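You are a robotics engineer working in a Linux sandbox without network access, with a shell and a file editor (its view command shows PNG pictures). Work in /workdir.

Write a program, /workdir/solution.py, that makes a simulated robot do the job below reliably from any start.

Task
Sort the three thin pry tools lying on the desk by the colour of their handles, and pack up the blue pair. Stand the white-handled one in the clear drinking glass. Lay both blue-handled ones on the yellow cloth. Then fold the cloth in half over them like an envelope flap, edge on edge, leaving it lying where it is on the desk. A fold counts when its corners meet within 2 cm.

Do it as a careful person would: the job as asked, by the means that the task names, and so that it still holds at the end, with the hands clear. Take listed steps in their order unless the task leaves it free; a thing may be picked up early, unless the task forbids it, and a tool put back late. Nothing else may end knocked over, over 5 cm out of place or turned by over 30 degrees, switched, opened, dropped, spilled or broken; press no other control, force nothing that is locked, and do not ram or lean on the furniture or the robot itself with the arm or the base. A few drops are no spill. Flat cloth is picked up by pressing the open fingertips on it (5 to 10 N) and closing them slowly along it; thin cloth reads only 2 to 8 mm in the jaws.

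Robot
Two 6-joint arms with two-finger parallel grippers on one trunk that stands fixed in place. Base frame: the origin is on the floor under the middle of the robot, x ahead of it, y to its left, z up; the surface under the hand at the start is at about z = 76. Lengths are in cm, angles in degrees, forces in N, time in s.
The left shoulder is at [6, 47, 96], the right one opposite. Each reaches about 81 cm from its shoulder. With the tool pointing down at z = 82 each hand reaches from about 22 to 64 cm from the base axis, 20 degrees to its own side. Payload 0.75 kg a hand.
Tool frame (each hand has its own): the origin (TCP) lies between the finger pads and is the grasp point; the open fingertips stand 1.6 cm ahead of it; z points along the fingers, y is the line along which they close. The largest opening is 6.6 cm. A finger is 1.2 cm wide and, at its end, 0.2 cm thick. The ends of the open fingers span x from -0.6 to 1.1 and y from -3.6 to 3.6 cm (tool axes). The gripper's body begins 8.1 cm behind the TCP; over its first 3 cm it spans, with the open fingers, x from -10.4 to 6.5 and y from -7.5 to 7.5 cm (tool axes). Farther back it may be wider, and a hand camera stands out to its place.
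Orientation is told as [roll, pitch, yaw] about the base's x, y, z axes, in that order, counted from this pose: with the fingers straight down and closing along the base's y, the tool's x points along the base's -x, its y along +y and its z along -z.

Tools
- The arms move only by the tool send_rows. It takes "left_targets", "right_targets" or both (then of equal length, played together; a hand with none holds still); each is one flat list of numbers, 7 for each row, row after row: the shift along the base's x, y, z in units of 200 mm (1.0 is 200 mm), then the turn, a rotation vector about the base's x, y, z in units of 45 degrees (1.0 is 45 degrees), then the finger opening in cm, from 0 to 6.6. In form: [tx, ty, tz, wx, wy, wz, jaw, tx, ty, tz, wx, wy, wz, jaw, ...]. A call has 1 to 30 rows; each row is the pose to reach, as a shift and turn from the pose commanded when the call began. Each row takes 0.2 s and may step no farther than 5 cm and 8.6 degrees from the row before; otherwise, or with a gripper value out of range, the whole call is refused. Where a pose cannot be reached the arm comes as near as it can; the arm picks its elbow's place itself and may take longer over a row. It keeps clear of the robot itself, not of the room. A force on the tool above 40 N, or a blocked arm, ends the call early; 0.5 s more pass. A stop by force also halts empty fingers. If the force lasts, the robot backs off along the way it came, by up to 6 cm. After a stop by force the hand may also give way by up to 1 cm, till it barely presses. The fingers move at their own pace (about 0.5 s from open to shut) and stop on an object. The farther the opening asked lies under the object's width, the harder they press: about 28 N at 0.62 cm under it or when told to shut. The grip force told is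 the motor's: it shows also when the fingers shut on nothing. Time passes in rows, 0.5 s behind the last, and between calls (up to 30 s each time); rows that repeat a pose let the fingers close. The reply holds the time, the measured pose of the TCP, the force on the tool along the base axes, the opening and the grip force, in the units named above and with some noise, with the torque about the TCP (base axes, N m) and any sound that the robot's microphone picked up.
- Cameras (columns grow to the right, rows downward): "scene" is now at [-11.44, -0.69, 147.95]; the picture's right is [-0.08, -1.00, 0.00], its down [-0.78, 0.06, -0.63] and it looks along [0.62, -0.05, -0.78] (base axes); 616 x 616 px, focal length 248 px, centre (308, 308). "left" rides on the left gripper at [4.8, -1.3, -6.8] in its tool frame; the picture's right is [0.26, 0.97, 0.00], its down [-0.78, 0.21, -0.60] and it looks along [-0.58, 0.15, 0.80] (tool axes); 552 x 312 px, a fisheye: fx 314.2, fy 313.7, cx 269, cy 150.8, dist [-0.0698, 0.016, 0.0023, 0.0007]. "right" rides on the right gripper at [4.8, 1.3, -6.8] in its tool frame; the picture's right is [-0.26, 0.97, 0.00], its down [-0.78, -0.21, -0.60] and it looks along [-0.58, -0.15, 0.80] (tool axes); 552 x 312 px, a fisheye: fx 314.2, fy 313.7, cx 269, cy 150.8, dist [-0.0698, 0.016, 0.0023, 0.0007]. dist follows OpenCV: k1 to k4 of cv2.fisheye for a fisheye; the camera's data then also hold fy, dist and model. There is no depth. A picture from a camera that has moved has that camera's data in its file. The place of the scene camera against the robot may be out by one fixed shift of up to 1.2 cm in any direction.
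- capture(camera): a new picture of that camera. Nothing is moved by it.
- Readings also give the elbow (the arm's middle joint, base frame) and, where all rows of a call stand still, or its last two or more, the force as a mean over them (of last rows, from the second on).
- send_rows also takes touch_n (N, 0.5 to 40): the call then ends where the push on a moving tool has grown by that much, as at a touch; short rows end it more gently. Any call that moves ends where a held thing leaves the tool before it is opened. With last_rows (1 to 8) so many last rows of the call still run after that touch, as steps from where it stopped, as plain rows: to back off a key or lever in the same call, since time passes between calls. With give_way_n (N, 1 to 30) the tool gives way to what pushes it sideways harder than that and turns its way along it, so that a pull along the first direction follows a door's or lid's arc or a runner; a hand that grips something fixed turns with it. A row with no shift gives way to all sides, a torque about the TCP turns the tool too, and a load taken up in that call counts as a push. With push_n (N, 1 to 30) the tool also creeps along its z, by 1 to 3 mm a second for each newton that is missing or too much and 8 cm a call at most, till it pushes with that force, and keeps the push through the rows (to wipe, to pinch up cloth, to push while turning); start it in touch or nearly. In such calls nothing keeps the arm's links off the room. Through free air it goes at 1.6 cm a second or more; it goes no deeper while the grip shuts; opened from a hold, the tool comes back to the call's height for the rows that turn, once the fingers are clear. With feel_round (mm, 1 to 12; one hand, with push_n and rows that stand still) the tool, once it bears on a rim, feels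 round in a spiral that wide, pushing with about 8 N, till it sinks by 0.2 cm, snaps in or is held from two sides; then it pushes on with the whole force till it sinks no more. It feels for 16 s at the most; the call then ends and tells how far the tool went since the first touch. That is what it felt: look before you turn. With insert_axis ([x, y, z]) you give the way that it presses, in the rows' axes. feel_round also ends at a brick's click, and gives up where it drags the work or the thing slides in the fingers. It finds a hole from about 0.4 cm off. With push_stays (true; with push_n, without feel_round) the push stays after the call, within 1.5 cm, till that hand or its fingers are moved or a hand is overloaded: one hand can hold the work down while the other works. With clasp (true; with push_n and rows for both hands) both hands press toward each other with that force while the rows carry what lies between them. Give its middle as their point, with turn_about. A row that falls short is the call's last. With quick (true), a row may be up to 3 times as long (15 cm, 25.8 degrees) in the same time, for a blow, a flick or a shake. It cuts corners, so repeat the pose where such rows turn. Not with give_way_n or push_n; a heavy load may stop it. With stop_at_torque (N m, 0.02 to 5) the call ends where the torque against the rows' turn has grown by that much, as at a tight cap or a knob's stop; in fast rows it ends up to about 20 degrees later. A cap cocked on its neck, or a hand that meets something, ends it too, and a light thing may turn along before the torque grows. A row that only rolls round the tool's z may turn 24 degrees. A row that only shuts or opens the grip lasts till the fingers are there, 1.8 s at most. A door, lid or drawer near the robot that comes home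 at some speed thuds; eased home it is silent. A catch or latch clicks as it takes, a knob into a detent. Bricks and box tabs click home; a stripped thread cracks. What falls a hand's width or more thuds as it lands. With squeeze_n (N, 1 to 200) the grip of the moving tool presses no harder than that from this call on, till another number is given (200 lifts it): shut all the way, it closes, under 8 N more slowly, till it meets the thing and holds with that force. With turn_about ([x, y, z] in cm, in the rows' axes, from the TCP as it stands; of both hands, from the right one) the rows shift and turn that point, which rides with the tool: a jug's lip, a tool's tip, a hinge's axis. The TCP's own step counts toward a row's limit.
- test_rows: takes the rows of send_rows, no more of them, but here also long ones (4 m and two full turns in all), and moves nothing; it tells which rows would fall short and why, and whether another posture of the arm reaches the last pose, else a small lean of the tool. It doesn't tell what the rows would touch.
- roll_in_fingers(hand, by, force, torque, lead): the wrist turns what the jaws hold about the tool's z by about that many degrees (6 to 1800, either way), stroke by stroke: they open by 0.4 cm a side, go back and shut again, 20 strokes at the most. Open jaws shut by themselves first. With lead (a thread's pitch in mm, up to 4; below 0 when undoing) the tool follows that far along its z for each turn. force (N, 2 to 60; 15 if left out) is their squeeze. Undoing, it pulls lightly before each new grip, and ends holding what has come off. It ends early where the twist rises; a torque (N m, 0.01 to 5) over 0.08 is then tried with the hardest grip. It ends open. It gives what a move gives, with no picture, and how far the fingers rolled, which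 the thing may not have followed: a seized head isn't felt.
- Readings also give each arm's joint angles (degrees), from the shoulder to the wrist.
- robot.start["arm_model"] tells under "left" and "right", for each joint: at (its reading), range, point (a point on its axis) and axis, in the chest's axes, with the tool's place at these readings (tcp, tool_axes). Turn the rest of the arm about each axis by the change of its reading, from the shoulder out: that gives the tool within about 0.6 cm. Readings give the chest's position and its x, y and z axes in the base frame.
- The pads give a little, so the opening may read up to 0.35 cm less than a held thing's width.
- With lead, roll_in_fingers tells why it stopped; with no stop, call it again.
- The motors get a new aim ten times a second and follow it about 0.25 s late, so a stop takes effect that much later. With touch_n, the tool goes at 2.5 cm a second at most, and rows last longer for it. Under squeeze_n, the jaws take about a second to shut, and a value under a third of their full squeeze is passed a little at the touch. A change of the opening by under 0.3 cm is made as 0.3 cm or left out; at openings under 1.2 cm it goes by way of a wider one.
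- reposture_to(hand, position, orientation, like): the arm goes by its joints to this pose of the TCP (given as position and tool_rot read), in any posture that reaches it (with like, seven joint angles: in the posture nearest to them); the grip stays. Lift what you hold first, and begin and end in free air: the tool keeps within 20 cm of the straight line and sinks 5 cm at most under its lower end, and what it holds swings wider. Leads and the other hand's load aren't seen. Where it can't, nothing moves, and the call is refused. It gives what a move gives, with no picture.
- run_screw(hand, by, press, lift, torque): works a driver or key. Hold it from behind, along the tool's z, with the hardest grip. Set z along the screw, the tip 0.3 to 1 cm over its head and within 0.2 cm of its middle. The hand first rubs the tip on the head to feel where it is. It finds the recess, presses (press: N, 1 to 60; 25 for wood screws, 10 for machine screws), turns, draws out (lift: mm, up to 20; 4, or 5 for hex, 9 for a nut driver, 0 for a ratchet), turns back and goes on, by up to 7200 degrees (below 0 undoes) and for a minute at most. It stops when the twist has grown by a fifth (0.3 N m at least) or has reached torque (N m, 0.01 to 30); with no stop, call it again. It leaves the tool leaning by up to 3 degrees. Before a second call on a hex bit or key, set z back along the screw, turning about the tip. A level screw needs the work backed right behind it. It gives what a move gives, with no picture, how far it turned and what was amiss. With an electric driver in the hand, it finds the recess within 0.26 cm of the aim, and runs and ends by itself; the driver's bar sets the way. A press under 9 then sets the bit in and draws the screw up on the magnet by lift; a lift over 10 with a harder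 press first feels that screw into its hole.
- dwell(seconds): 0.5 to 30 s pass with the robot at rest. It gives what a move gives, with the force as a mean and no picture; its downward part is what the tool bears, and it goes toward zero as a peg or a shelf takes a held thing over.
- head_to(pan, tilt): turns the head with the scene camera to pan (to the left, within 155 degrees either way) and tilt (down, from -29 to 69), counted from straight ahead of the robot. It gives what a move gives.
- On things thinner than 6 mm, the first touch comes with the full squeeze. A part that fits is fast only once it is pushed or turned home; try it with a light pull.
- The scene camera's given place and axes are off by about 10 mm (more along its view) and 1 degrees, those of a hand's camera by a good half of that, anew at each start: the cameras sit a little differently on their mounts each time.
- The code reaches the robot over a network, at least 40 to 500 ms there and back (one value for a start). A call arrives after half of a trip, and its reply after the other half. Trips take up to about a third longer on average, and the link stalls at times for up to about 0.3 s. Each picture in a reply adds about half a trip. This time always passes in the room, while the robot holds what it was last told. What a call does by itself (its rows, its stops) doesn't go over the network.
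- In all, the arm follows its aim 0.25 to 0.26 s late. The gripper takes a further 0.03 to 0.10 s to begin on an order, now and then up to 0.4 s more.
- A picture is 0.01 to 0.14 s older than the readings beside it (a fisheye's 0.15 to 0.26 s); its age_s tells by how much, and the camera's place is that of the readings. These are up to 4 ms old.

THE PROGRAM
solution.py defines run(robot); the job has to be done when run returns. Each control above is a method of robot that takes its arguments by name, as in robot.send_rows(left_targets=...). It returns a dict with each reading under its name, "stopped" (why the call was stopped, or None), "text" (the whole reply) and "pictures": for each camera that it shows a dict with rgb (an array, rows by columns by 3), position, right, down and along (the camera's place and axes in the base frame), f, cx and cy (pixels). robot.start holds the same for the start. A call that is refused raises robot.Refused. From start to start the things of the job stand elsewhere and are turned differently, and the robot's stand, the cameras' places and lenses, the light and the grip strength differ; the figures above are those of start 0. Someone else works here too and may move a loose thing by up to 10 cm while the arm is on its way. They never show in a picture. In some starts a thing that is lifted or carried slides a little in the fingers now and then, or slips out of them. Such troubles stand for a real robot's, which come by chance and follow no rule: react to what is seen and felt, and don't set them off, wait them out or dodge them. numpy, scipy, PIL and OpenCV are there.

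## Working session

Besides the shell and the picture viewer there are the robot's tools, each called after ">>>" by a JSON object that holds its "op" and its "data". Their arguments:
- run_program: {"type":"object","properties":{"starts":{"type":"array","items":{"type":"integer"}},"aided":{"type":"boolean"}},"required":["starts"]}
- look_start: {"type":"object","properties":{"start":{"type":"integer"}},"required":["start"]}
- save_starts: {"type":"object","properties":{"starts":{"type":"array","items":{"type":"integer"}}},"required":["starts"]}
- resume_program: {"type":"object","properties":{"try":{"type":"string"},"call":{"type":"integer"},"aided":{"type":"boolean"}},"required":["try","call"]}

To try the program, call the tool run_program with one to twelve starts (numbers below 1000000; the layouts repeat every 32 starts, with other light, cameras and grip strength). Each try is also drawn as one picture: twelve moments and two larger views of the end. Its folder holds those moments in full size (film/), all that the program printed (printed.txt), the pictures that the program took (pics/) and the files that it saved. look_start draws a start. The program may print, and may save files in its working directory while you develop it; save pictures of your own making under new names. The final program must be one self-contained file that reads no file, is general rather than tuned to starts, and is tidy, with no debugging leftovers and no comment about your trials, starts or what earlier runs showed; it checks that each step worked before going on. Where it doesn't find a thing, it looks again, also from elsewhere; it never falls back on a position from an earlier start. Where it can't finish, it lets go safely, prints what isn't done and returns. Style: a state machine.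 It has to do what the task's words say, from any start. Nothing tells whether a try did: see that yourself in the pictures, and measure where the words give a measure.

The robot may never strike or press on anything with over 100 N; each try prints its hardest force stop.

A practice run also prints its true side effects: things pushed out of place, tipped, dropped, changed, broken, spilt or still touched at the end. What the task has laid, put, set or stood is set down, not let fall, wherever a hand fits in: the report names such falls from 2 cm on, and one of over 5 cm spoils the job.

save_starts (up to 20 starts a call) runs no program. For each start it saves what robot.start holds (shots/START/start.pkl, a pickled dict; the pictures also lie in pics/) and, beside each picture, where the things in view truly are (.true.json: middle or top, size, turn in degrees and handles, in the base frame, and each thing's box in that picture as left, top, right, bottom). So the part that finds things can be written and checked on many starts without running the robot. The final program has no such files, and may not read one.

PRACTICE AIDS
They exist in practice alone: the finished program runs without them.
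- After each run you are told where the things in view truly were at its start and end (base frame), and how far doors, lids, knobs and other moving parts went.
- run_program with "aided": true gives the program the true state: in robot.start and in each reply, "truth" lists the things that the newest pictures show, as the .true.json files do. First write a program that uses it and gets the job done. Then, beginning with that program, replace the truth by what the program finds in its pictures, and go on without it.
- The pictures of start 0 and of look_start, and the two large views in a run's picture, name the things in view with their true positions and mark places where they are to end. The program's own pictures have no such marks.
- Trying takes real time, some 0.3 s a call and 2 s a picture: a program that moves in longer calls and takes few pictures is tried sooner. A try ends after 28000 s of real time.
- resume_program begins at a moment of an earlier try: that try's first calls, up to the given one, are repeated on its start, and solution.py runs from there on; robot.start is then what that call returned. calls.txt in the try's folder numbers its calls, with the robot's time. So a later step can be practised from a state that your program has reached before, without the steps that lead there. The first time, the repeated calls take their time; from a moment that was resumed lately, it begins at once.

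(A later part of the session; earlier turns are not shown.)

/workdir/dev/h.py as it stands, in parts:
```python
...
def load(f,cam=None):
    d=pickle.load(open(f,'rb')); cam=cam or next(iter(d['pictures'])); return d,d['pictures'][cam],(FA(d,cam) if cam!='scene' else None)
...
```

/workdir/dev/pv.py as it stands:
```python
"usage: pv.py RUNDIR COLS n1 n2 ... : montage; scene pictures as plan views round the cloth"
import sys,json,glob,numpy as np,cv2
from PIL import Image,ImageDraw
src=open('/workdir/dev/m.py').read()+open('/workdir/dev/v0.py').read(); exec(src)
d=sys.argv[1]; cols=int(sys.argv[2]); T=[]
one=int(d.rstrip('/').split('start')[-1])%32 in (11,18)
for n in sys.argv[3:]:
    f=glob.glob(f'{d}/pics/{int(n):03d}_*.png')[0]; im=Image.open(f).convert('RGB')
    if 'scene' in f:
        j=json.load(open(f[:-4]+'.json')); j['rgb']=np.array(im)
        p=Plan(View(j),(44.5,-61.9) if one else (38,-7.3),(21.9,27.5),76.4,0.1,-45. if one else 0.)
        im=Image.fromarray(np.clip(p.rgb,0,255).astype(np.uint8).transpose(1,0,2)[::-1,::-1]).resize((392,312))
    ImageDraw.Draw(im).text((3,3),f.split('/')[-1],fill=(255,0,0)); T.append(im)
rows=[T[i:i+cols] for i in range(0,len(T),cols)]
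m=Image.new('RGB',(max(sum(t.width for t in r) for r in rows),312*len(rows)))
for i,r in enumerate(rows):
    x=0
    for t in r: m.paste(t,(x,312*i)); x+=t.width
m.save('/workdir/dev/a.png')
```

>>> {"op": "run_program", "data": {"starts": [1472,2024,2025,2026,2027,2028,2029,2030,2031,2032,2033,2034], "aided": false}}

```text
start 1472: the program ran to its end; ended at 334 s after 307 calls; force stops 0; side effects: none; picture: runs/082_start1472/film.png
truly, at the start (base frame, cm): pry tool middle [30.3, 24.0, 76.4], turned -90.0 degrees; beaker top [47.5, 18.4, 77.2], turned -120.0 degrees; pry tool middle [30.3, 19.0, 76.4], turned -90.0 degrees; microfibre cloth middle [40.3, -7.3, 76.3], its own corners [[23.8, 9.7, 76.3], [23.5, -22.7, 76.4], [55.8, -23.5, 76.5], [56.0, 8.8, 76.7]], 100% lying open; pry tool middle [30.3, 14.0, 76.4], turned -90.0 degrees; right desk area top [40.2, -7.2, 76.0], turned -90.0 degrees; rinsing glass middle [47.5, 18.4, 80.6], turned -120.0 degrees; coin button middle [67.9, 27.0, 87.5], slid to -0.0 (shut 0.0, open 0.3); nippers handle middle [60.3, 46.7, 76.7], turned to -0.0 degrees (shut 0.0, open 14.0); joystick middle [66.9, 14.8, 89.3], turned to -0.0 degrees (shut 0.0, open -12.0); blue nippers middle [63.2, 45.8, 76.7], turned -129.0 degrees; circuit board middle [65.9, 39.8, 76.9], turned -38.0 degrees; select button middle [67.5, 2.5, 81.1], slid to -0.0 (shut 0.0, open 0.3); video plug middle [69.1, 42.5, 76.8], turned -38.0 degrees; board power plug middle [70.2, 41.0, 76.7], turned -38.0 degrees; screen link lead middle [78.6, 31.4, 98.8]
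truly, at the end (base frame, cm): pry tool middle [48.0, 19.4, 82.6], turned 133.0 degrees; beaker top [47.5, 18.4, 77.2], turned -120.0 degrees; microfibre cloth middle [32.3, -6.3, 76.6], its own corners [[24.9, 10.7, 76.3], [23.5, -21.6, 76.5], [23.9, -21.8, 77.3], [25.5, 10.1, 77.0]], 52% lying open; right desk area top [40.2, -7.2, 76.0], turned -90.0 degrees; rinsing glass middle [47.5, 18.4, 80.6], turned -120.0 degrees; task lamp switch middle [54.6, -26.2, 78.8], slid to 0.0 (shut 0.0, open 0.7); joystick middle [66.9, 14.8, 89.3], turned to -0.0 degrees (shut 0.0, open -12.0); nippers handle middle [60.3, 46.7, 76.7], turned to -0.0 degrees (shut 0.0, open 14.0); blue nippers middle [63.2, 45.8, 76.7], turned -129.0 degrees; circuit board middle [65.9, 39.8, 76.9], turned -38.0 degrees
truly, parts that move: coin button slides from 0 (shut) to 3 (open) mm: -0 at the start, -0 to -0 on the way, -0 at the end; nippers handle turns from 0 (shut) to 14 (open) degrees: -0 at the start, -0 to -0 on the way, -0 at the end; joystick turns from 0 (shut) to -12 (open) degrees: -0 at the start, -0 to -0 on the way, -0 at the end; select button slides from 0 (shut) to 3 (open) mm: -0 at the start, -0 to -0 on the way, -0 at the end; b button slides from 0 (shut) to 3 (open) mm: -0 at the start, -0 to -0 on the way, -0 at the end; arcade control panel turns from 0 (shut) to 75 (open) degrees: -0 at the start, -0 to -0 on the way, -0 at the end; a button slides from 0 (shut) to 3 (open) mm: -0 at the start, -0 to -0 on the way, -0 at the end; r button slides from 0 (shut) to 3 (open) mm: -0 at the start, -0 to -0 on the way, -0 at the end
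pick_blue: the blue tool is not where it was
Done.

start 2024: the program ran to its end; ended at 341 s after 317 calls; force stops 0; side effects: none; picture: runs/082_start2024/film.png
truly, at the start (base frame, cm): pry tool middle [30.3, 24.0, 76.4], turned -90.0 degrees; beaker top [45.3, 22.7, 77.2], turned -12.0 degrees; pry tool middle [30.3, 19.0, 76.4], turned -90.0 degrees; microfibre cloth middle [40.3, -7.3, 76.3], its own corners [[23.8, 9.7, 76.3], [23.5, -22.7, 76.4], [55.8, -23.5, 76.5], [56.0, 8.8, 76.7]], 100% lying open; pry tool middle [30.3, 14.0, 76.4], turned -90.0 degrees; right desk area top [40.2, -7.2, 76.0], turned -90.0 degrees; rinsing glass middle [45.3, 22.7, 80.6], turned -12.0 degrees; joystick middle [66.9, 14.8, 89.3], turned to -0.0 degrees (shut 0.0, open -12.0); coin button middle [67.9, 27.0, 87.5], slid to -0.0 (shut 0.0, open 0.3); start button middle [64.6, 7.4, 81.1], slid to -0.0 (shut 0.0, open 0.3); task lamp switch middle [54.6, -26.2, 78.8], slid to 0.0 (shut 0.0, open 0.7); arcade control panel middle [72.1, 8.9, 85.3], turned to -0.0 degrees (shut 0.0, open 75.0); screen link lead middle [78.6, 31.4, 98.8]; nippers handle middle [60.3, 46.7, 76.7], turned to -0.0 degrees (shut 0.0, open 14.0)
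truly, at the end (base frame, cm): pry tool middle [45.8, 23.7, 82.6], turned 154.0 degrees; beaker top [45.3, 22.7, 77.2], turned -12.0 degrees; microfibre cloth middle [32.2, -7.2, 76.7], its own corners [[24.9, 10.0, 76.3], [23.5, -22.3, 76.5], [24.4, -23.2, 77.1], [24.8, 8.9, 77.2]], 53% lying open; right desk area top [40.2, -7.2, 76.0], turned -90.0 degrees; rinsing glass middle [45.3, 22.7, 80.6], turned -12.0 degrees; task lamp switch middle [54.6, -26.2, 78.8], slid to 0.0 (shut 0.0, open 0.7); joystick middle [66.9, 14.8, 89.3], turned to -0.0 degrees (shut 0.0, open -12.0); nippers handle middle [60.3, 46.7, 76.7], turned to -0.0 degrees (shut 0.0, open 14.0); blue nippers middle [63.2, 45.8, 76.7], turned -129.0 degrees; circuit board middle [65.9, 39.8, 76.9], turned -38.0 degrees
truly, parts that move: joystick turns from 0 (shut) to -12 (open) degrees: -0 at the start, -0 to -0 on the way, -0 at the end; coin button slides from 0 (shut) to 3 (open) mm: -0 at the start, -0 to -0 on the way, -0 at the end; start button slides from 0 (shut) to 3 (open) mm: -0 at the start, -0 to -0 on the way, -0 at the end; task lamp switch slides from 0 (shut) to 7 (open) mm: 0 at the start, 0 to 0 on the way, 0 at the end; arcade control panel turns from 0 (shut) to 75 (open) degrees: -0 at the start, -0 to -0 on the way, -0 at the end; nippers handle turns from 0 (shut) to 14 (open) degrees: -0 at the start, -0 to -0 on the way, -0 at the end; select button slides from 0 (shut) to 3 (open) mm: -0 at the start, -0 to -0 on the way, -0 at the end; b button slides from 0 (shut) to 3 (open) mm: -0 at the start, -0 to -0 on the way, -0 at the end
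Done.

start 2025: the program ran to its end; ended at 423 s after 316 calls; force stops 0; side effects: none; picture: runs/082_start2025/film.png
truly, at the start (base frame, cm): pry tool middle [30.3, 24.0, 76.4], turned -90.0 degrees; beaker top [48.1, 24.9, 77.2], turned -79.0 degrees; pry tool middle [30.3, 19.0, 76.4], turned -90.0 degrees; microfibre cloth middle [40.3, -7.3, 76.3], its own corners [[23.8, 9.7, 76.3], [23.5, -22.7, 76.4], [55.8, -23.5, 76.5], [56.0, 8.8, 76.7]], 100% lying open; pry tool middle [30.3, 14.0, 76.4], turned -90.0 degrees; right desk area top [40.2, -7.2, 76.0], turned -90.0 degrees; rinsing glass middle [48.1, 24.9, 80.6], turned -79.0 degrees; coin button middle [67.9, 27.0, 87.5], slid to -0.0 (shut 0.0, open 0.3); nippers handle middle [60.3, 46.7, 76.7], turned to -0.0 degrees (shut 0.0, open 14.0); blue nippers middle [63.2, 45.8, 76.7], turned -129.0 degrees; circuit board middle [65.9, 39.8, 76.9], turned -38.0 degrees; joystick middle [66.9, 14.8, 89.3], turned to -0.0 degrees (shut 0.0, open -12.0); video plug middle [69.1, 42.5, 76.8], turned -38.0 degrees; start button middle [64.6, 7.4, 81.1], slid to -0.0 (shut 0.0, open 0.3); board power plug middle [70.2, 41.0, 76.7], turned -38.0 degrees; screen link lead middle [78.6, 31.4, 98.8]
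truly, at the end (base frame, cm): pry tool middle [48.1, 26.3, 82.7], turned -114.0 degrees; beaker top [48.1, 24.9, 77.2], turned -79.0 degrees; microfibre cloth middle [32.6, -7.0, 76.6], its own corners [[24.6, 9.8, 76.3], [24.5, -22.6, 76.5], [25.3, -22.8, 77.3], [24.6, 9.0, 77.0]], 52% lying open; right desk area top [40.2, -7.2, 76.0], turned -90.0 degrees; rinsing glass middle [48.1, 24.9, 80.6], turned -79.0 degrees; task lamp switch middle [54.6, -26.2, 78.8], slid to 0.0 (shut 0.0, open 0.7); joystick middle [66.9, 14.8, 89.3], turned to -0.0 degrees (shut 0.0, open -12.0); nippers handle middle [60.3, 46.7, 76.7], turned to -0.0 degrees (shut 0.0, open 14.0); wall lamp button middle [63.0, -61.1, 98.2], slid to -0.0 (shut 0.0, open 0.3); blue nippers middle [63.2, 45.8, 76.7], turned -129.0 degrees; circuit board middle [65.9, 39.8, 76.9], turned -38.0 degrees
truly, parts that move: coin button slides from 0 (shut) to 3 (open) mm: -0 at the start, -0 to -0 on the way, -0 at the end; nippers handle turns from 0 (shut) to 14 (open) degrees: -0 at the start, -0 to -0 on the way, -0 at the end; joystick turns from 0 (shut) to -12 (open) degrees: -0 at the start, -0 to -0 on the way, -0 at the end; start button slides from 0 (shut) to 3 (open) mm: -0 at the start, -0 to -0 on the way, -0 at the end; select button slides from 0 (shut) to 3 (open) mm: -0 at the start, -0 to -0 on the way, -0 at the end; b button slides from 0 (shut) to 3 (open) mm: -0 at the start, -0 to -0 on the way, -0 at the end; arcade control panel turns from 0 (shut) to 75 (open) degrees: -0 at the start, -0 to -0 on the way, -0 at the end; a button slides from 0 (shut) to 3 (open) mm: -0 at the start, -0 to -0 on the way, -0 at the end
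pick_white: the white tool is not where it was
Done.

start 2026: the program ran to its end; ended at 371 s after 329 calls; force stops 0; side effects: none; picture: runs/082_start2026/film.png
truly, at the start (base frame, cm): pry tool middle [30.3, 24.0, 76.4], turned -90.0 degrees; beaker top [45.4, 18.0, 77.2], turned -37.0 degrees; pry tool middle [30.3, 19.0, 76.4], turned -90.0 degrees; microfibre cloth middle [40.3, -7.3, 76.3], its own corners [[23.8, 9.7, 76.3], [23.5, -22.7, 76.4], [55.8, -23.5, 76.5], [56.0, 8.8, 76.7]], 100% lying open; pry tool middle [30.3, 14.0, 76.4], turned -90.0 degrees; right desk area top [40.2, -7.2, 76.0], turned -90.0 degrees; rinsing glass middle [45.4, 18.0, 80.6], turned -37.0 degrees; select button middle [67.5, 2.5, 81.1], slid to -0.0 (shut 0.0, open 0.3); joystick middle [66.9, 14.8, 89.3], turned to -0.0 degrees (shut 0.0, open -12.0); coin button middle [67.9, 27.0, 87.5], slid to -0.0 (shut 0.0, open 0.3); b button middle [72.7, 3.9, 85.8], slid to -0.0 (shut 0.0, open 0.3); arcade control panel middle [72.1, 8.9, 85.3], turned to -0.0 degrees (shut 0.0, open 75.0); a button middle [74.9, 0.8, 86.0], slid to -0.0 (shut 0.0, open 0.3); r button middle [76.2, -2.8, 85.6], slid to -0.0 (shut 0.0, open 0.3); y button middle [75.7, 5.8, 87.4], slid to -0.0 (shut 0.0, open 0.3); nippers handle middle [60.3, 46.7, 76.7], turned to -0.0 degrees (shut 0.0, open 14.0)
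truly, at the end (base frame, cm): pry tool middle [47.1, 18.3, 82.6], turned 72.0 degrees; beaker top [46.7, 17.2, 77.2], turned -37.0 degrees; microfibre cloth middle [32.6, -6.9, 76.7], its own corners [[24.3, 9.6, 76.3], [24.8, -22.7, 76.5], [25.2, -22.7, 77.4], [24.4, 9.0, 77.0]], 51% lying open; right desk area top [40.2, -7.2, 76.0], turned -90.0 degrees; rinsing glass middle [46.7, 17.2, 80.6], turned -37.0 degrees; task lamp switch middle [54.6, -26.2, 78.8], slid to 0.0 (shut 0.0, open 0.7); joystick middle [66.9, 14.8, 89.3], turned to -0.0 degrees (shut 0.0, open -12.0); monitor power button middle [73.3, -39.6, 100.6], slid to -0.0 (shut 0.0, open 0.2); nippers handle middle [60.3, 46.7, 76.7], turned to -0.0 degrees (shut 0.0, open 14.0); blue nippers middle [63.2, 45.8, 76.7], turned -129.0 degrees; circuit board middle [65.9, 39.8, 76.9], turned -38.0 degrees
truly, parts that move: select button slides from 0 (shut) to 3 (open) mm: -0 at the start, -0 to -0 on the way, -0 at the end; joystick turns from 0 (shut) to -12 (open) degrees: -0 at the start, -0 to -0 on the way, -0 at the end; coin button slides from 0 (shut) to 3 (open) mm: -0 at the start, -0 to -0 on the way, -0 at the end; b button slides from 0 (shut) to 3 (open) mm: -0 at the start, -0 to -0 on the way, -0 at the end; arcade control panel turns from 0 (shut) to 75 (open) degrees: -0 at the start, -0 to -0 on the way, -0 at the end; a button slides from 0 (shut) to 3 (open) mm: -0 at the start, -0 to -0 on the way, -0 at the end; r button slides from 0 (shut) to 3 (open) mm: -0 at the start, -0 to -0 on the way, -0 at the end; y button slides from 0 (shut) to 3 (open) mm: -0 at the start, -0 to -0 on the way, -0 at the end
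pick_white: the white tool is not where it was
pick_white: the white tool is not where it was
Done.

start 2027: the program ran to its end; ended at 375 s after 345 calls; force stops 0; side effects: none; picture: runs/082_start2027/film.png
truly, at the start (base frame, cm): pry tool middle [59.6, -32.7, 76.4], turned -135.0 degrees; beaker top [64.8, -51.4, 77.2], turned 140.0 degrees; pry tool middle [56.0, -36.2, 76.4], turned -135.0 degrees; microfibre cloth middle [44.5, -61.9, 76.3], its own corners [[44.8, -38.3, 76.3], [21.8, -61.0, 76.4], [44.1, -84.4, 76.5], [67.0, -61.7, 76.7]], 100% lying open; pry tool middle [52.5, -39.8, 76.4], turned -135.0 degrees; right desk area top [44.5, -61.8, 76.0], turned -135.0 degrees; rinsing glass middle [64.8, -51.4, 80.6], turned 140.0 degrees; task lamp switch middle [41.3, -85.4, 78.8], slid to 0.0 (shut 0.0, open 0.7)
truly, at the end (base frame, cm): pry tool middle [65.7, -50.6, 82.6], turned 55.0 degrees; beaker top [64.8, -51.4, 77.2], turned 140.0 degrees; microfibre cloth middle [37.6, -55.7, 76.8], its own corners [[45.8, -39.1, 76.3], [22.3, -60.4, 76.3], [20.5, -60.7, 76.9], [44.7, -39.9, 77.1]], 52% lying open; pry tool middle [38.5, -57.2, 76.8], turned -56.0 degrees; right desk area top [44.5, -61.8, 76.0], turned -135.0 degrees
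truly, parts that move: task lamp switch slides from 0 (shut) to 7 (open) mm: 0 at the start, 0 to 0 on the way, 0 at the end; start button slides from 0 (shut) to 3 (open) mm: -0 at the start, -0 to -0 on the way, -0 at the end; select button slides from 0 (shut) to 3 (open) mm: -0 at the start, -0 to -0 on the way, -0 at the end; joystick turns from 0 (shut) to -12 (open) degrees: -0 at the start, -0 to -0 on the way, -0 at the end; b button slides from 0 (shut) to 3 (open) mm: -0 at the start, -0 to -0 on the way, -0 at the end; arcade control panel turns from 0 (shut) to 75 (open) degrees: -0 at the start, -0 to -0 on the way, -0 at the end; a button slides from 0 (shut) to 3 (open) mm: -0 at the start, -0 to -0 on the way, -0 at the end; r button slides from 0 (shut) to 3 (open) mm: -0 at the start, -0 to -0 on the way, -0 at the end
Done.

start 2028: the program ran to its end; ended at 329 s after 296 calls; force stops 0; side effects: none; picture: runs/082_start2028/film.png
truly, at the start (base frame, cm): pry tool middle [30.3, 24.0, 76.4], turned -90.0 degrees; beaker top [42.8, 23.3, 77.2], turned -176.0 degrees; pry tool middle [30.3, 19.0, 76.4], turned -90.0 degrees; microfibre cloth middle [40.3, -7.3, 76.3], its own corners [[23.8, 9.7, 76.3], [23.5, -22.7, 76.4], [55.8, -23.5, 76.5], [56.0, 8.8, 76.7]], 100% lying open; pry tool middle [30.3, 14.0, 76.4], turned -90.0 degrees; right desk area top [40.2, -7.2, 76.0], turned -90.0 degrees; rinsing glass middle [42.8, 23.3, 80.6], turned -176.0 degrees; coin button middle [67.9, 27.0, 87.5], slid to -0.0 (shut 0.0, open 0.3); joystick middle [66.9, 14.8, 89.3], turned to -0.0 degrees (shut 0.0, open -12.0); nippers handle middle [60.3, 46.7, 76.7], turned to -0.0 degrees (shut 0.0, open 14.0); start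 button middle [64.6, 7.4, 81.1], slid to -0.0 (shut 0.0, open 0.3); circuit board middle [65.9, 39.8, 76.9], turned -38.0 degrees; blue nippers middle [63.2, 45.8, 76.7], turned -129.0 degrees; select button middle [67.5, 2.5, 81.1], slid to -0.0 (shut 0.0, open 0.3); video plug middle [69.1, 42.5, 76.8], turned -38.0 degrees; screen link lead middle [78.6, 31.4, 98.8]
truly, at the end (base frame, cm): pry tool middle [43.0, 24.4, 82.6], turned 176.0 degrees; beaker top [42.8, 23.3, 77.2], turned -176.0 degrees; microfibre cloth middle [32.3, -6.9, 76.7], its own corners [[24.3, 9.6, 76.3], [24.1, -22.7, 76.4], [24.5, -22.4, 77.3], [24.7, 9.5, 77.0]], 51% lying open; right desk area top [40.2, -7.2, 76.0], turned -90.0 degrees; rinsing glass middle [42.8, 23.3, 80.6], turned -176.0 degrees; joystick middle [66.9, 14.8, 89.3], turned to -0.0 degrees (shut 0.0, open -12.0); monitor power button middle [73.3, -39.6, 100.6], slid to -0.0 (shut 0.0, open 0.2); blue nippers middle [63.2, 45.8, 76.7], turned -129.0 degrees; circuit board middle [65.9, 39.8, 76.9], turned -38.0 degrees
truly, parts that move: coin button slides from 0 (shut) to 3 (open) mm: -0 at the start, -0 to -0 on the way, -0 at the end; joystick turns from 0 (shut) to -12 (open) degrees: -0 at the start, -0 to -0 on the way, -0 at the end; nippers handle turns from 0 (shut) to 14 (open) degrees: -0 at the start, -0 to -0 on the way, -0 at the end; start button slides from 0 (shut) to 3 (open) mm: -0 at the start, -0 to -0 on the way, -0 at the end; select button slides from 0 (shut) to 3 (open) mm: -0 at the start, -0 to -0 on the way, -0 at the end; b button slides from 0 (shut) to 3 (open) mm: -0 at the start, -0 to -0 on the way, -0 at the end; arcade control panel turns from 0 (shut) to 75 (open) degrees: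 -0 at the start, -0 to -0 on the way, -0 at the end; a button slides from 0 (shut) to 3 (open) mm: -0 at the start, -0 to -0 on the way, -0 at the end
Done.

start 2029: the program ran to its end; ended at 376 s after 306 calls; force stops 0; side effects: none; picture: runs/082_start2029/film.png
truly, at the start (base frame, cm): pry tool middle [30.3, 24.0, 76.4], turned -90.0 degrees; beaker top [43.3, 19.8, 77.2], turned 85.0 degrees; pry tool middle [30.3, 19.0, 76.4], turned -90.0 degrees; microfibre cloth middle [40.3, -7.3, 76.3], its own corners [[23.8, 9.7, 76.3], [23.5, -22.7, 76.4], [55.8, -23.5, 76.5], [56.0, 8.8, 76.7]], 100% lying open; pry tool middle [30.3, 14.0, 76.4], turned -90.0 degrees; right desk area top [40.2, -7.2, 76.0], turned -90.0 degrees; rinsing glass middle [43.3, 19.8, 80.6], turned 85.0 degrees; task lamp switch middle [54.6, -26.2, 78.8], slid to 0.0 (shut 0.0, open 0.7); start button middle [64.6, 7.4, 81.1], slid to -0.0 (shut 0.0, open 0.3); select button middle [67.5, 2.5, 81.1], slid to -0.0 (shut 0.0, open 0.3); joystick middle [66.9, 14.8, 89.3], turned to -0.0 degrees (shut 0.0, open -12.0); coin button middle [67.9, 27.0, 87.5], slid to -0.0 (shut 0.0, open 0.3); b button middle [72.7, 3.9, 85.8], slid to -0.0 (shut 0.0, open 0.3); arcade control panel middle [72.1, 8.9, 85.3], turned to -0.0 degrees (shut 0.0, open 75.0); a button middle [74.9, 0.8, 86.0], slid to -0.0 (shut 0.0, open 0.3); r button middle [76.2, -2.8, 85.6], slid to -0.0 (shut 0.0, open 0.3)
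truly, at the end (base frame, cm): pry tool middle [43.6, 20.9, 82.6], turned 175.0 degrees; beaker top [43.3, 19.8, 77.2], turned 85.0 degrees; microfibre cloth middle [31.5, -6.2, 76.7], its own corners [[24.1, 10.5, 76.3], [23.6, -21.7, 76.4], [23.1, -21.6, 77.3], [24.1, 10.3, 77.0]], 52% lying open; right desk area top [40.2, -7.2, 76.0], turned -90.0 degrees; rinsing glass middle [43.3, 19.8, 80.6], turned 85.0 degrees; task lamp switch middle [54.6, -26.2, 78.8], slid to 0.0 (shut 0.0, open 0.7); joystick middle [66.9, 14.8, 89.3], turned to -0.0 degrees (shut 0.0, open -12.0); nippers handle middle [60.3, 46.7, 76.7], turned to -0.0 degrees (shut 0.0, open 14.0); blue nippers middle [63.2, 45.8, 76.7], turned -129.0 degrees; circuit board middle [65.9, 39.8, 76.9], turned -38.0 degrees; wall lamp button middle [63.0, -61.1, 98.2], slid to -0.0 (shut 0.0, open 0.3)
truly, parts that move: task lamp switch slides from 0 (shut) to 7 (open) mm: 0 at the start, 0 to 0 on the way, 0 at the end; start button slides from 0 (shut) to 3 (open) mm: -0 at the start, -0 to -0 on the way, -0 at the end; select button slides from 0 (shut) to 3 (open) mm: -0 at the start, -0 to -0 on the way, -0 at the end; joystick turns from 0 (shut) to -12 (open) degrees: -0 at the start, -0 to -0 on the way, -0 at the end; coin button slides from 0 (shut) to 3 (open) mm: -0 at the start, -0 to -0 on the way, -0 at the end; b button slides from 0 (shut) to 3 (open) mm: -0 at the start, -0 to -0 on the way, -0 at the end; arcade control panel turns from 0 (shut) to 75 (open) degrees: -0 at the start, -0 to -0 on the way, -0 at the end; a button slides from 0 (shut) to 3 (open) mm: -0 at the start, -0 to -0 on the way, -0 at the end
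Done.

start 2030: the program ran to its end; ended at 360 s after 308 calls; force stops 0; side effects: none; picture: runs/082_start2030/film.png
truly, at the start (base frame, cm): pry tool middle [30.3, 24.0, 76.4], turned -90.0 degrees; beaker top [48.7, 27.8, 77.2], turned 165.0 degrees; pry tool middle [30.3, 19.0, 76.4], turned -90.0 degrees; microfibre cloth middle [40.3, -7.3, 76.3], its own corners [[23.8, 9.7, 76.3], [23.5, -22.7, 76.4], [55.8, -23.5, 76.5], [56.0, 8.8, 76.7]], 100% lying open; pry tool middle [30.3, 14.0, 76.4], turned -90.0 degrees; right desk area top [40.2, -7.2, 76.0], turned -90.0 degrees; rinsing glass middle [48.7, 27.8, 80.6], turned 165.0 degrees; coin button middle [67.9, 27.0, 87.5], slid to -0.0 (shut 0.0, open 0.3); nippers handle middle [60.3, 46.7, 76.7], turned to -0.0 degrees (shut 0.0, open 14.0); blue nippers middle [63.2, 45.8, 76.7], turned -129.0 degrees; start button middle [64.6, 7.4, 81.1], slid to -0.0 (shut 0.0, open 0.3); circuit board middle [65.9, 39.8, 76.9], turned -38.0 degrees; joystick middle [66.9, 14.8, 89.3], turned to -0.0 degrees (shut 0.0, open -12.0); task lamp switch middle [54.6, -26.2, 78.8], slid to 0.0 (shut 0.0, open 0.7); select button middle [67.5, 2.5, 81.1], slid to -0.0 (shut 0.0, open 0.3); screen link lead middle [78.6, 31.4, 98.8]
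truly, at the end (base frame, cm): pry tool middle [49.4, 28.8, 82.6], turned -179.0 degrees; beaker top [48.7, 27.8, 77.2], turned 165.0 degrees; microfibre cloth middle [32.4, -6.7, 76.7], its own corners [[24.3, 9.6, 76.3], [24.6, -22.7, 76.5], [24.9, -22.2, 77.4], [24.6, 9.7, 77.0]], 51% lying open; right desk area top [40.2, -7.2, 76.0], turned -90.0 degrees; rinsing glass middle [48.7, 27.8, 80.6], turned 165.0 degrees; task lamp switch middle [54.6, -26.2, 78.8], slid to 0.0 (shut 0.0, open 0.7); joystick middle [66.9, 14.8, 89.3], turned to -0.0 degrees (shut 0.0, open -12.0); nippers handle middle [60.3, 46.7, 76.7], turned to -0.0 degrees (shut 0.0, open 14.0); blue nippers middle [63.2, 45.8, 76.7], turned -129.0 degrees; circuit board middle [65.9, 39.8, 76.9], turned -38.0 degrees
truly, parts that move: coin button slides from 0 (shut) to 3 (open) mm: -0 at the start, -0 to -0 on the way, -0 at the end; nippers handle turns from 0 (shut) to 14 (open) degrees: -0 at the start, -0 to -0 on the way, -0 at the end; start button slides from 0 (shut) to 3 (open) mm: -0 at the start, -0 to -0 on the way, -0 at the end; joystick turns from 0 (shut) to -12 (open) degrees: -0 at the start, -0 to -0 on the way, -0 at the end; task lamp switch slides from 0 (shut) to 7 (open) mm: 0 at the start, 0 to 0 on the way, 0 at the end; select button slides from 0 (shut) to 3 (open) mm: -0 at the start, -0 to -0 on the way, -0 at the end; b button slides from 0 (shut) to 3 (open) mm: -0 at the start, -0 to -0 on the way, -0 at the end; arcade control panel turns from 0 (shut) to 75 (open) degrees: -0 at the start, -0 to -0 on the way, -0 at the end
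Done.

start 2031: the program ran to its end; ended at 358 s after 306 calls; force stops 0; side effects: none; picture: runs/082_start2031/film.png
truly, at the start (base frame, cm): pry tool middle [30.3, 24.0, 76.4], turned -90.0 degrees; beaker top [43.5, 15.4, 77.2], turned 157.0 degrees; pry tool middle [30.3, 19.0, 76.4], turned -90.0 degrees; microfibre cloth middle [40.3, -7.3, 76.3], its own corners [[23.8, 9.7, 76.3], [23.5, -22.7, 76.4], [55.8, -23.5, 76.5], [56.0, 8.8, 76.7]], 100% lying open; pry tool middle [30.3, 14.0, 76.4], turned -90.0 degrees; right desk area top [40.2, -7.2, 76.0], turned -90.0 degrees; rinsing glass middle [43.5, 15.4, 80.6], turned 157.0 degrees; task lamp switch middle [54.6, -26.2, 78.8], slid to 0.0 (shut 0.0, open 0.7); joystick middle [66.9, 14.8, 89.3], turned to -0.0 degrees (shut 0.0, open -12.0); start button middle [64.6, 7.4, 81.1], slid to -0.0 (shut 0.0, open 0.3); coin button middle [67.9, 27.0, 87.5], slid to -0.0 (shut 0.0, open 0.3)
truly, at the end (base frame, cm): pry tool middle [44.2, 16.3, 82.6], turned 163.0 degrees; beaker top [43.5, 15.4, 77.2], turned 157.0 degrees; microfibre cloth middle [32.2, -6.9, 76.7], its own corners [[24.4, 9.8, 76.3], [24.1, -22.6, 76.4], [24.4, -22.7, 77.3], [24.4, 9.3, 77.1]], 52% lying open; right desk area top [40.2, -7.2, 76.0], turned -90.0 degrees; rinsing glass middle [43.5, 15.4, 80.6], turned 157.0 degrees; task lamp switch middle [54.6, -26.2, 78.8], slid to 0.0 (shut 0.0, open 0.7); joystick middle [66.9, 14.8, 89.3], turned to -0.0 degrees (shut 0.0, open -12.0); monitor power button middle [73.3, -39.6, 100.6], slid to -0.0 (shut 0.0, open 0.2); wall lamp button middle [63.0, -61.1, 98.2], slid to -0.0 (shut 0.0, open 0.3); blue nippers middle [63.2, 45.8, 76.7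], turned -129.0 degrees; circuit board middle [65.9, 39.8, 76.9], turned -38.0 degrees
truly, parts that move: task lamp switch slides from 0 (shut) to 7 (open) mm: 0 at the start, 0 to 0 on the way, 0 at the end; joystick turns from 0 (shut) to -12 (open) degrees: -0 at the start, -0 to -0 on the way, -0 at the end; start button slides from 0 (shut) to 3 (open) mm: -0 at the start, -0 to -0 on the way, -0 at the end; coin button slides from 0 (shut) to 3 (open) mm: -0 at the start, -0 to -0 on the way, -0 at the end; nippers handle turns from 0 (shut) to 14 (open) degrees: -0 at the start, -0 to -0 on the way, -0 at the end; monitor power button slides from 0 (shut) to 2 (open) mm: -0 at the start, -0 to -0 on the way, -0 at the end; b button slides from 0 (shut) to 3 (open) mm: -0 at the start, -0 to -0 on the way, -0 at the end; a button slides from 0 (shut) to 3 (open) mm: -0 at the start, -0 to -0 on the way, -0 at the end
Done.

start 2032: the program ran to its end; ended at 554 s after 410 calls; force stops 0; side effects: none; picture: runs/082_start2032/film.png
truly, at the start (base frame, cm): pry tool middle [30.3, 24.0, 76.4], turned -90.0 degrees; beaker top [45.5, 28.1, 77.2], turned 105.0 degrees; pry tool middle [30.3, 19.0, 76.4], turned -90.0 degrees; microfibre cloth middle [40.3, -7.3, 76.3], its own corners [[23.8, 9.7, 76.3], [23.5, -22.7, 76.4], [55.8, -23.5, 76.5], [56.0, 8.8, 76.7]], 100% lying open; pry tool middle [30.3, 14.0, 76.4], turned -90.0 degrees; right desk area top [40.2, -7.2, 76.0], turned -90.0 degrees; rinsing glass middle [45.5, 28.1, 80.6], turned 105.0 degrees; task lamp switch middle [54.6, -26.2, 78.8], slid to 0.0 (shut 0.0, open 0.7); joystick middle [66.9, 14.8, 89.3], turned to -0.0 degrees (shut 0.0, open -12.0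); coin button middle [67.9, 27.0, 87.5], slid to -0.0 (shut 0.0, open 0.3); select button middle [67.5, 2.5, 81.1], slid to -0.0 (shut 0.0, open 0.3); b button middle [72.7, 3.9, 85.8], slid to -0.0 (shut 0.0, open 0.3); screen link lead middle [78.6, 31.4, 98.8]; nippers handle middle [60.3, 46.7, 76.7], turned to -0.0 degrees (shut 0.0, open 14.0); arcade control panel middle [72.1, 8.9, 85.3], turned to -0.0 degrees (shut 0.0, open 75.0); circuit board middle [65.9, 39.8, 76.9], turned -38.0 degrees
truly, at the end (base frame, cm): pry tool middle [45.9, 29.2, 82.6], turned -119.0 degrees; beaker top [45.5, 28.1, 77.2], turned 105.0 degrees; microfibre cloth middle [32.2, -7.0, 76.7], its own corners [[24.4, 9.7, 76.3], [24.2, -22.6, 76.4], [24.4, -22.7, 77.0], [24.3, 9.2, 77.0]], 52% lying open; right desk area top [40.2, -7.2, 76.0], turned -90.0 degrees; rinsing glass middle [45.5, 28.1, 80.6], turned 105.0 degrees; task lamp switch middle [54.6, -26.2, 78.8], slid to 0.0 (shut 0.0, open 0.7); joystick middle [66.9, 14.8, 89.3], turned to -0.0 degrees (shut 0.0, open -12.0); nippers handle middle [60.3, 46.7, 76.7], turned to -0.0 degrees (shut 0.0, open 14.0); blue nippers middle [63.2, 45.8, 76.7], turned -129.0 degrees; wall lamp button middle [63.0, -61.1, 98.2], slid to -0.0 (shut 0.0, open 0.3); circuit board middle [65.9, 39.8, 76.9], turned -38.0 degrees
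truly, parts that move: task lamp switch slides from 0 (shut) to 7 (open) mm: 0 at the start, 0 to 0 on the way, 0 at the end; joystick turns from 0 (shut) to -12 (open) degrees: -0 at the start, -0 to -0 on the way, -0 at the end; coin button slides from 0 (shut) to 3 (open) mm: -0 at the start, -0 to -0 on the way, -0 at the end; select button slides from 0 (shut) to 3 (open) mm: -0 at the start, -0 to -0 on the way, -0 at the end; b button slides from 0 (shut) to 3 (open) mm: -0 at the start, -0 to -0 on the way, -0 at the end; nippers handle turns from 0 (shut) to 14 (open) degrees: -0 at the start, -0 to -0 on the way, -0 at the end; arcade control panel turns from 0 (shut) to 75 (open) degrees: -0 at the start, -0 to -0 on the way, -0 at the end; a button slides from 0 (shut) to 3 (open) mm: -0 at the start, -0 to -0 on the way, -0 at the end
raise_white: stopped in row 5 (left hand): the held thing left the tool; the commanded pose is now the measured one
pick_white: the white tool is not where it was
pick_white: the white tool is not where it was
pick_white: the white tool is not where it was
pick_white: the white tool is not where it was
pick_white: the white tool is not where it was
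Done.

start 2033: the program ran to its end; ended at 368 s after 317 calls; force stops 0; side effects: none; picture: runs/082_start2033/film.png
truly, at the start (base frame, cm): pry tool middle [30.3, 24.0, 76.4], turned -90.0 degrees; beaker top [46.7, 28.1, 77.2], turned 169.0 degrees; pry tool middle [30.3, 19.0, 76.4], turned -90.0 degrees; microfibre cloth middle [40.3, -7.3, 76.3], its own corners [[23.8, 9.7, 76.3], [23.5, -22.7, 76.4], [55.8, -23.5, 76.5], [56.0, 8.7, 76.7]], 100% lying open; pry tool middle [30.3, 14.0, 76.4], turned -90.0 degrees; right desk area top [40.2, -7.2, 76.0], turned -90.0 degrees; rinsing glass middle [46.7, 28.1, 80.6], turned 169.0 degrees; joystick middle [66.9, 14.8, 89.3], turned to -0.0 degrees (shut 0.0, open -12.0); coin button middle [67.9, 27.0, 87.5], slid to -0.0 (shut 0.0, open 0.3); start button middle [64.6, 7.4, 81.1], slid to -0.0 (shut 0.0, open 0.3); nippers handle middle [60.3, 46.7, 76.7], turned to -0.0 degrees (shut 0.0, open 14.0); circuit board middle [65.9, 39.8, 76.9], turned -38.0 degrees; blue nippers middle [63.2, 45.8, 76.7], turned -129.0 degrees; arcade control panel middle [72.1, 8.9, 85.3], turned to -0.0 degrees (shut 0.0, open 75.0)
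truly, at the end (base frame, cm): pry tool middle [46.6, 29.3, 82.6], turned -170.0 degrees; beaker top [46.7, 28.1, 77.2], turned 169.0 degrees; microfibre cloth middle [32.4, -6.9, 76.6], its own corners [[24.6, 9.7, 76.3], [24.7, -22.6, 76.4], [24.7, -22.7, 77.3], [24.4, 8.8, 76.9]], 52% lying open; right desk area top [40.2, -7.2, 76.0], turned -90.0 degrees; rinsing glass middle [46.7, 28.1, 80.6], turned 169.0 degrees; joystick middle [66.9, 14.8, 89.3], turned to -0.0 degrees (shut 0.0, open -12.0); monitor power button middle [73.3, -39.6, 100.6], slid to -0.0 (shut 0.0, open 0.2); wall lamp button middle [63.0, -61.2, 98.2], slid to -0.0 (shut 0.0, open 0.3); blue nippers middle [63.2, 45.8, 76.7], turned -129.0 degrees; circuit board middle [65.9, 39.8, 76.9], turned -38.0 degrees
truly, parts that move: joystick turns from 0 (shut) to -12 (open) degrees: -0 at the start, -0 to -0 on the way, -0 at the end; coin button slides from 0 (shut) to 3 (open) mm: -0 at the start, -0 to -0 on the way, -0 at the end; start button slides from 0 (shut) to 3 (open) mm: -0 at the start, -0 to -0 on the way, -0 at the end; nippers handle turns from 0 (shut) to 14 (open) degrees: -0 at the start, -0 to -0 on the way, -0 at the end; arcade control panel turns from 0 (shut) to 75 (open) degrees: -0 at the start, -0 to -0 on the way, -0 at the end; task lamp switch slides from 0 (shut) to 7 (open) mm: 0 at the start, 0 to 0 on the way, 0 at the end; select button slides from 0 (shut) to 3 (open) mm: -0 at the start, -0 to -0 on the way, -0 at the end; b button slides from 0 (shut) to 3 (open) mm: -0 at the start, -0 to -0 on the way, -0 at the end
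Done.

start 2034: the program ran to its end; ended at 419 s after 341 calls; force stops 0; side effects: none; picture: runs/082_start2034/film.png
truly, at the start (base frame, cm): pry tool middle [59.6, -32.7, 76.4], turned -135.0 degrees; beaker top [64.9, -49.8, 77.2], turned 30.0 degrees; pry tool middle [56.0, -36.2, 76.4], turned -135.0 degrees; microfibre cloth middle [44.5, -61.9, 76.3], its own corners [[44.8, -38.3, 76.3], [21.8, -61.0, 76.4], [44.1, -84.4, 76.5], [67.0, -61.7, 76.7]], 100% lying open; pry tool middle [52.5, -39.8, 76.4], turned -135.0 degrees; right desk area top [44.5, -61.8, 76.0], turned -135.0 degrees; rinsing glass middle [64.9, -49.8, 80.6], turned 30.0 degrees
truly, at the end (base frame, cm): pry tool middle [65.5, -48.7, 82.6], turned 120.0 degrees; beaker top [64.9, -49.8, 77.2], turned 30.0 degrees; microfibre cloth middle [38.9, -56.3, 76.7], its own corners [[45.7, -39.4, 76.3], [21.9, -61.0, 76.4], [22.0, -60.3, 77.0], [46.3, -39.7, 77.4]], 52% lying open; right desk area top [44.5, -61.8, 76.0], turned -135.0 degrees
truly, parts that move: task lamp switch slides from 0 (shut) to 7 (open) mm: 0 at the start, 0 to 0 on the way, 0 at the end; start button slides from 0 (shut) to 3 (open) mm: -0 at the start, -0 to -0 on the way, -0 at the end; b button slides from 0 (shut) to 3 (open) mm: -0 at the start, -0 to -0 on the way, -0 at the end; joystick turns from 0 (shut) to -12 (open) degrees: -0 at the start, -0 to -0 on the way, -0 at the end; arcade control panel turns from 0 (shut) to 75 (open) degrees: -0 at the start, -0 to -0 on the way, -0 at the end; y button slides from 0 (shut) to 3 (open) mm: -0 at the start, -0 to -0 on the way, -0 at the end; select button slides from 0 (shut) to 3 (open) mm: -0 at the start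, -0 to -0 on the way, -0 at the end; a button slides from 0 (shut) to 3 (open) mm: -0 at the start, -0 to -0 on the way, -0 at the end
Done.
```

```bash
cd /workdir; for s in 2032 2026; do ls runs/082_start$s/pics/*.png | sed 's/.*\///; s/.png//' | tr '\n' ' '; echo; done
```

```text
000_left 000_right 000_scene 003_scene 005_scene 008_right 015_left 019_left 022_left 026_left 029_left 033_left 040_left 046_left 079_left 083_left 090_left 097_left 100_left 107_left 114_left 117_left 124_left 130_left 133_left 140_left 146_left 149_left 156_left 161_left 164_left 169_left 175_left 201_left 230_left 233_left 236_left 242_left 247_left 272_left 288_left 292_left 295_left 300_left 305_left 327_left 338_left 341_scene 344_left 350_left 357_left 372_right 380_right 387_right 409_left 411_right 419_left 421_right 431_left 433_right 449_scene 450_scene 
000_left 000_right 000_scene 003_scene 005_scene 008_right 014_left 018_left 021_left 025_left 028_left 032_left 039_left 044_left 047_left 055_left 061_left 064_left 071_left 077_left 108_left 137_left 140_left 143_left 150_left 155_left 178_left 191_left 194_left 197_left 204_left 209_left 230_left 241_left 244_scene 247_left 256_left 266_left 278_right 286_right 300_right 323_left 325_right 338_left 340_right 348_left 350_right 362_scene 363_scene 
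```

```bash
cd /workdir; python3 dev/pv.py runs/082_start2032 3 79 83 90 100 107 124 156 164 175; cp dev/a.png dev/tmp_a.png; python3 dev/pv.py runs/082_start2026 3 39 47 55 64 71 77
```

```text
(no output)
```

View /workdir/dev/tmp_a.png

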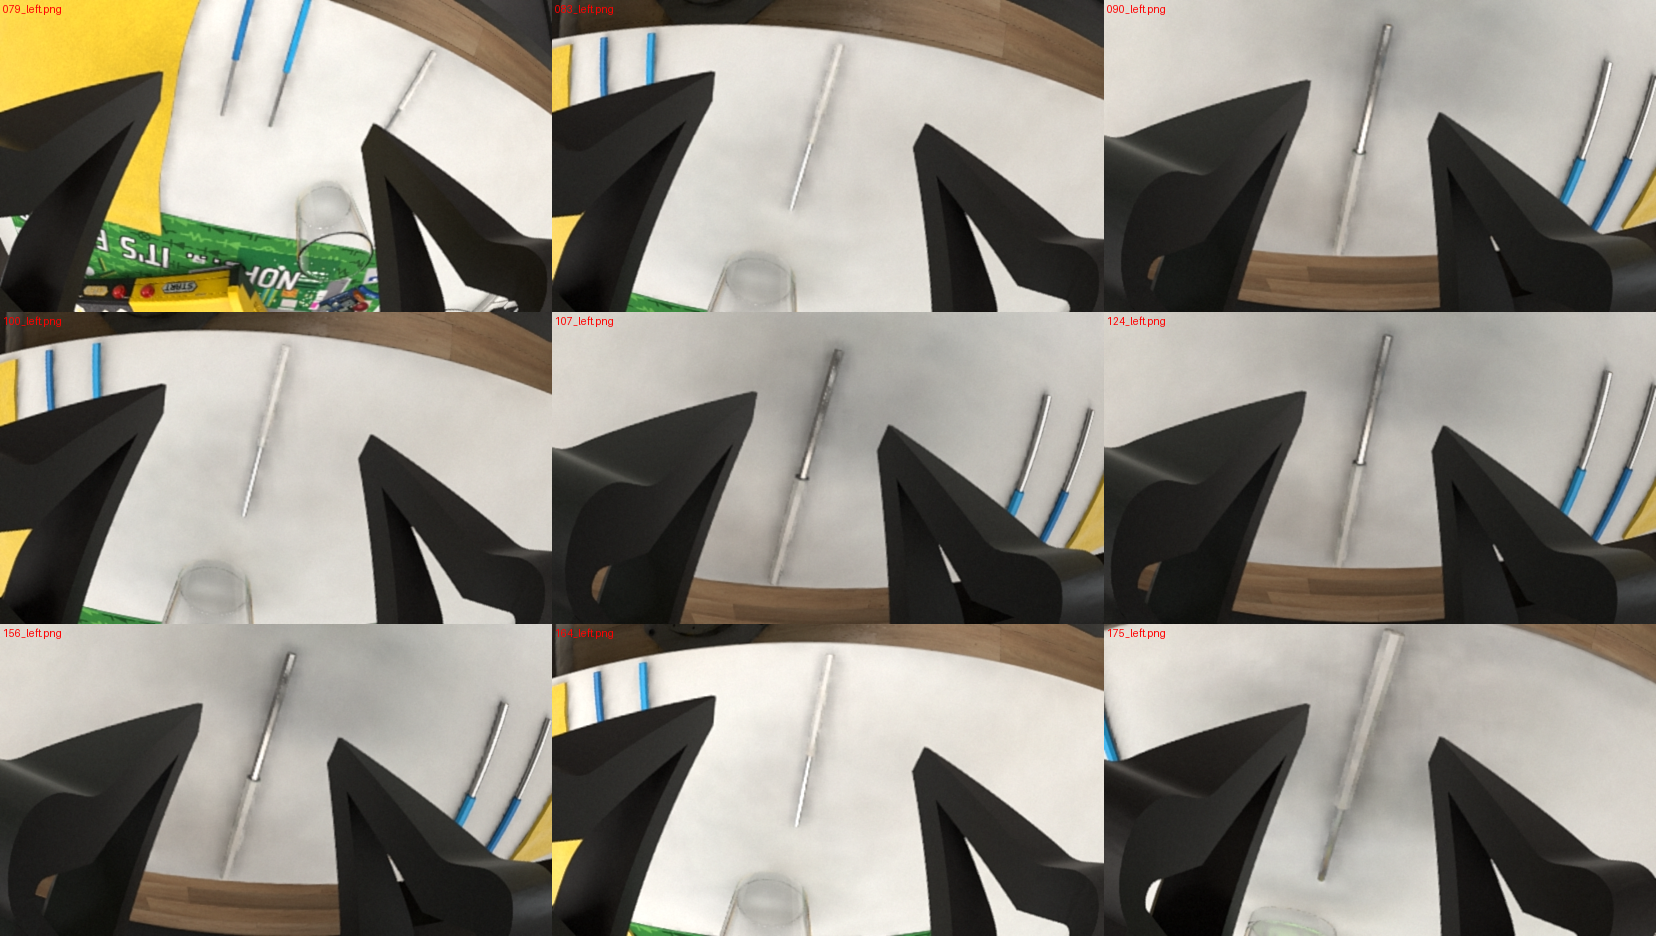

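View /workdir/dev/a.png

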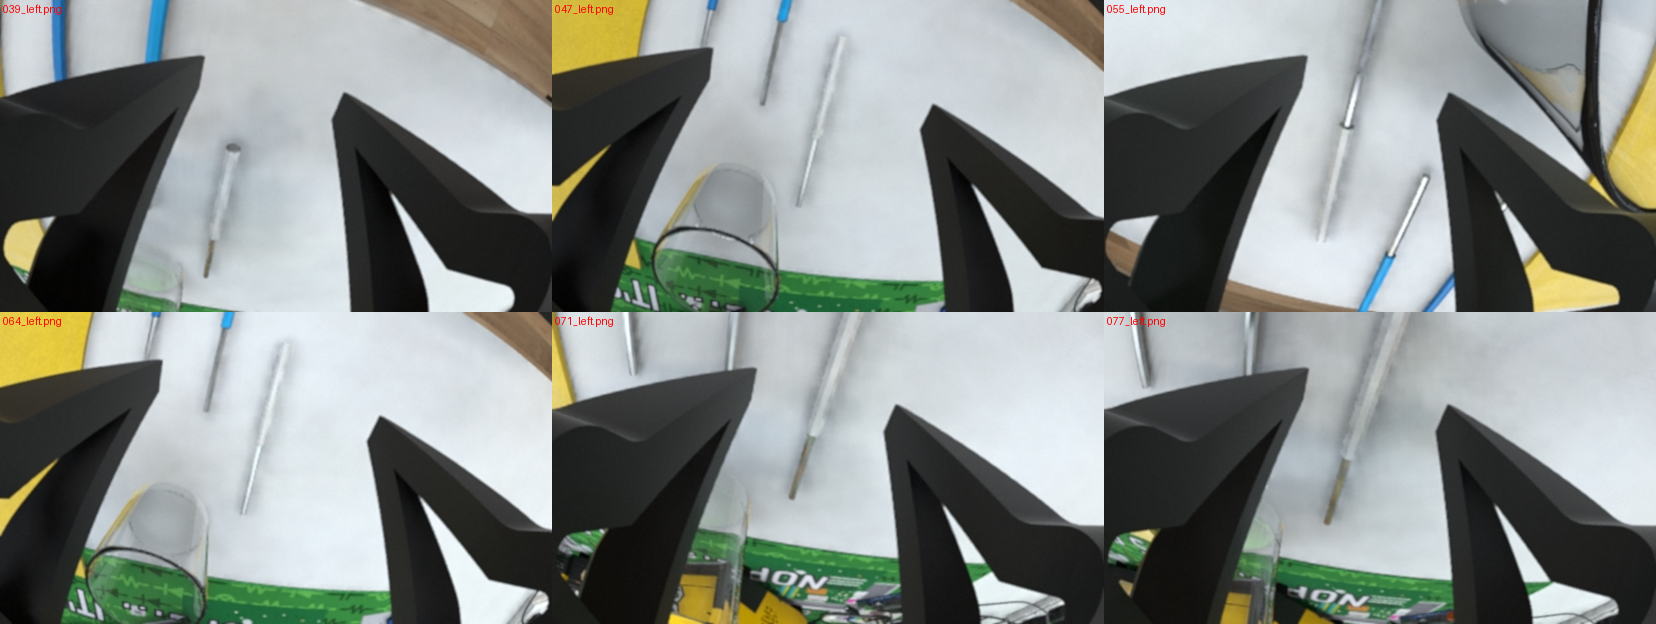

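```bash
cd /workdir; cat dev/c14.py; python3 -c "
import json; w=json.load(open('dev/white.json')); print(len(w), w[:2], w[-1])"; nproc; cat runs/082_start2032/pics/083_left.json
```

```text
exec(open('/workdir/dev/ds.py').read().split("if __name__")[0])
from multiprocessing import Pool
cv2.setNumThreads(1)
def one(f):
    d,v,a=V(f)
    if a.gap<3 or 'truth' not in d: return None
    T=[t for t in d['truth'] if t['name']=='pry tool']
    c=v.origin[:2]+(v.origin[2]-76.)*(-(a.axes@[-np.sin(.45),0,np.cos(.45)])[:2]/(a.axes@[-np.sin(.45),0,np.cos(.45)])[2])
    W=white_tools(v,c,22. if 'views' in f else 14.,76.)
    G=[t['centre'][:2] if 'centre' in t else t['top'][:2] for t in d['truth'] if t['name'] in('beaker','rinsing glass')]
    home,_=white_home(f)
    W=[t for t in W if not(G and behind_glass(v,t.middle,np.array(G[0]),76.)) and length(t.middle-home)<40]
    return name(f),[(round(float(t.score),2),round(min([length(t.middle-q['centre'][:2]) for q in T]+[99]),1),t.middle.round(0).tolist()) for t in W]
F=sorted(glob.glob('runs/03[356]_*/cap_*_viewsround_*.pkl')+glob.glob('runs/03[356]_*/cap_*_findtool_*.pkl'))[::3]
F+=sorted(glob.glob('runs/040_start114/cap_*_viewsround_*.pkl'))[:12]+[f for s in (21,29,30,31) for f in sorted(glob.glob(f'runs/042_start{s}/cap_*_viewsround_*.pkl'))[:16]]
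with Pool(2) as p: R=[r for r in p.map(one,F) if r]
print(len(R),'hits',sum(any(s>0.45 and e<3.5 for s,e,_ in W) for _,W in R),'hits>.6',sum(any(s>0.6 and e<3.5 for s,e,_ in W) for _,W in R))
print('false',[(n[:10],s,m) for n,W in R for s,e,m in W if s>0.45 and e>=3.5])
print('drops',[(n[4:9],max([s for s,e,_ in W if e<3.5]+[0])) for n,W in R if n[:6] in('042:21','042:30')])
56 ['runs/007_start32/cap_07_there_right.pkl', 'runs/007_start64/cap_07_there_right.pkl'] runs/033_start9/cap_08_viewsround_left.pkl
2
{"position": [23.83, 30.94, 98.46], "right": [-0.0927, 0.9934, 0.067], "down": [0.9339, 0.0635, 0.3518], "along": [0.3452, 0.0952, -0.9337], "f": 314.2, "cx": 269.0, "cy": 150.8, "fy": 313.7, "dist": [-0.0698, 0.016, 0.0023, 0.0007], "model": "fisheye", "age_s": 0.252}
```

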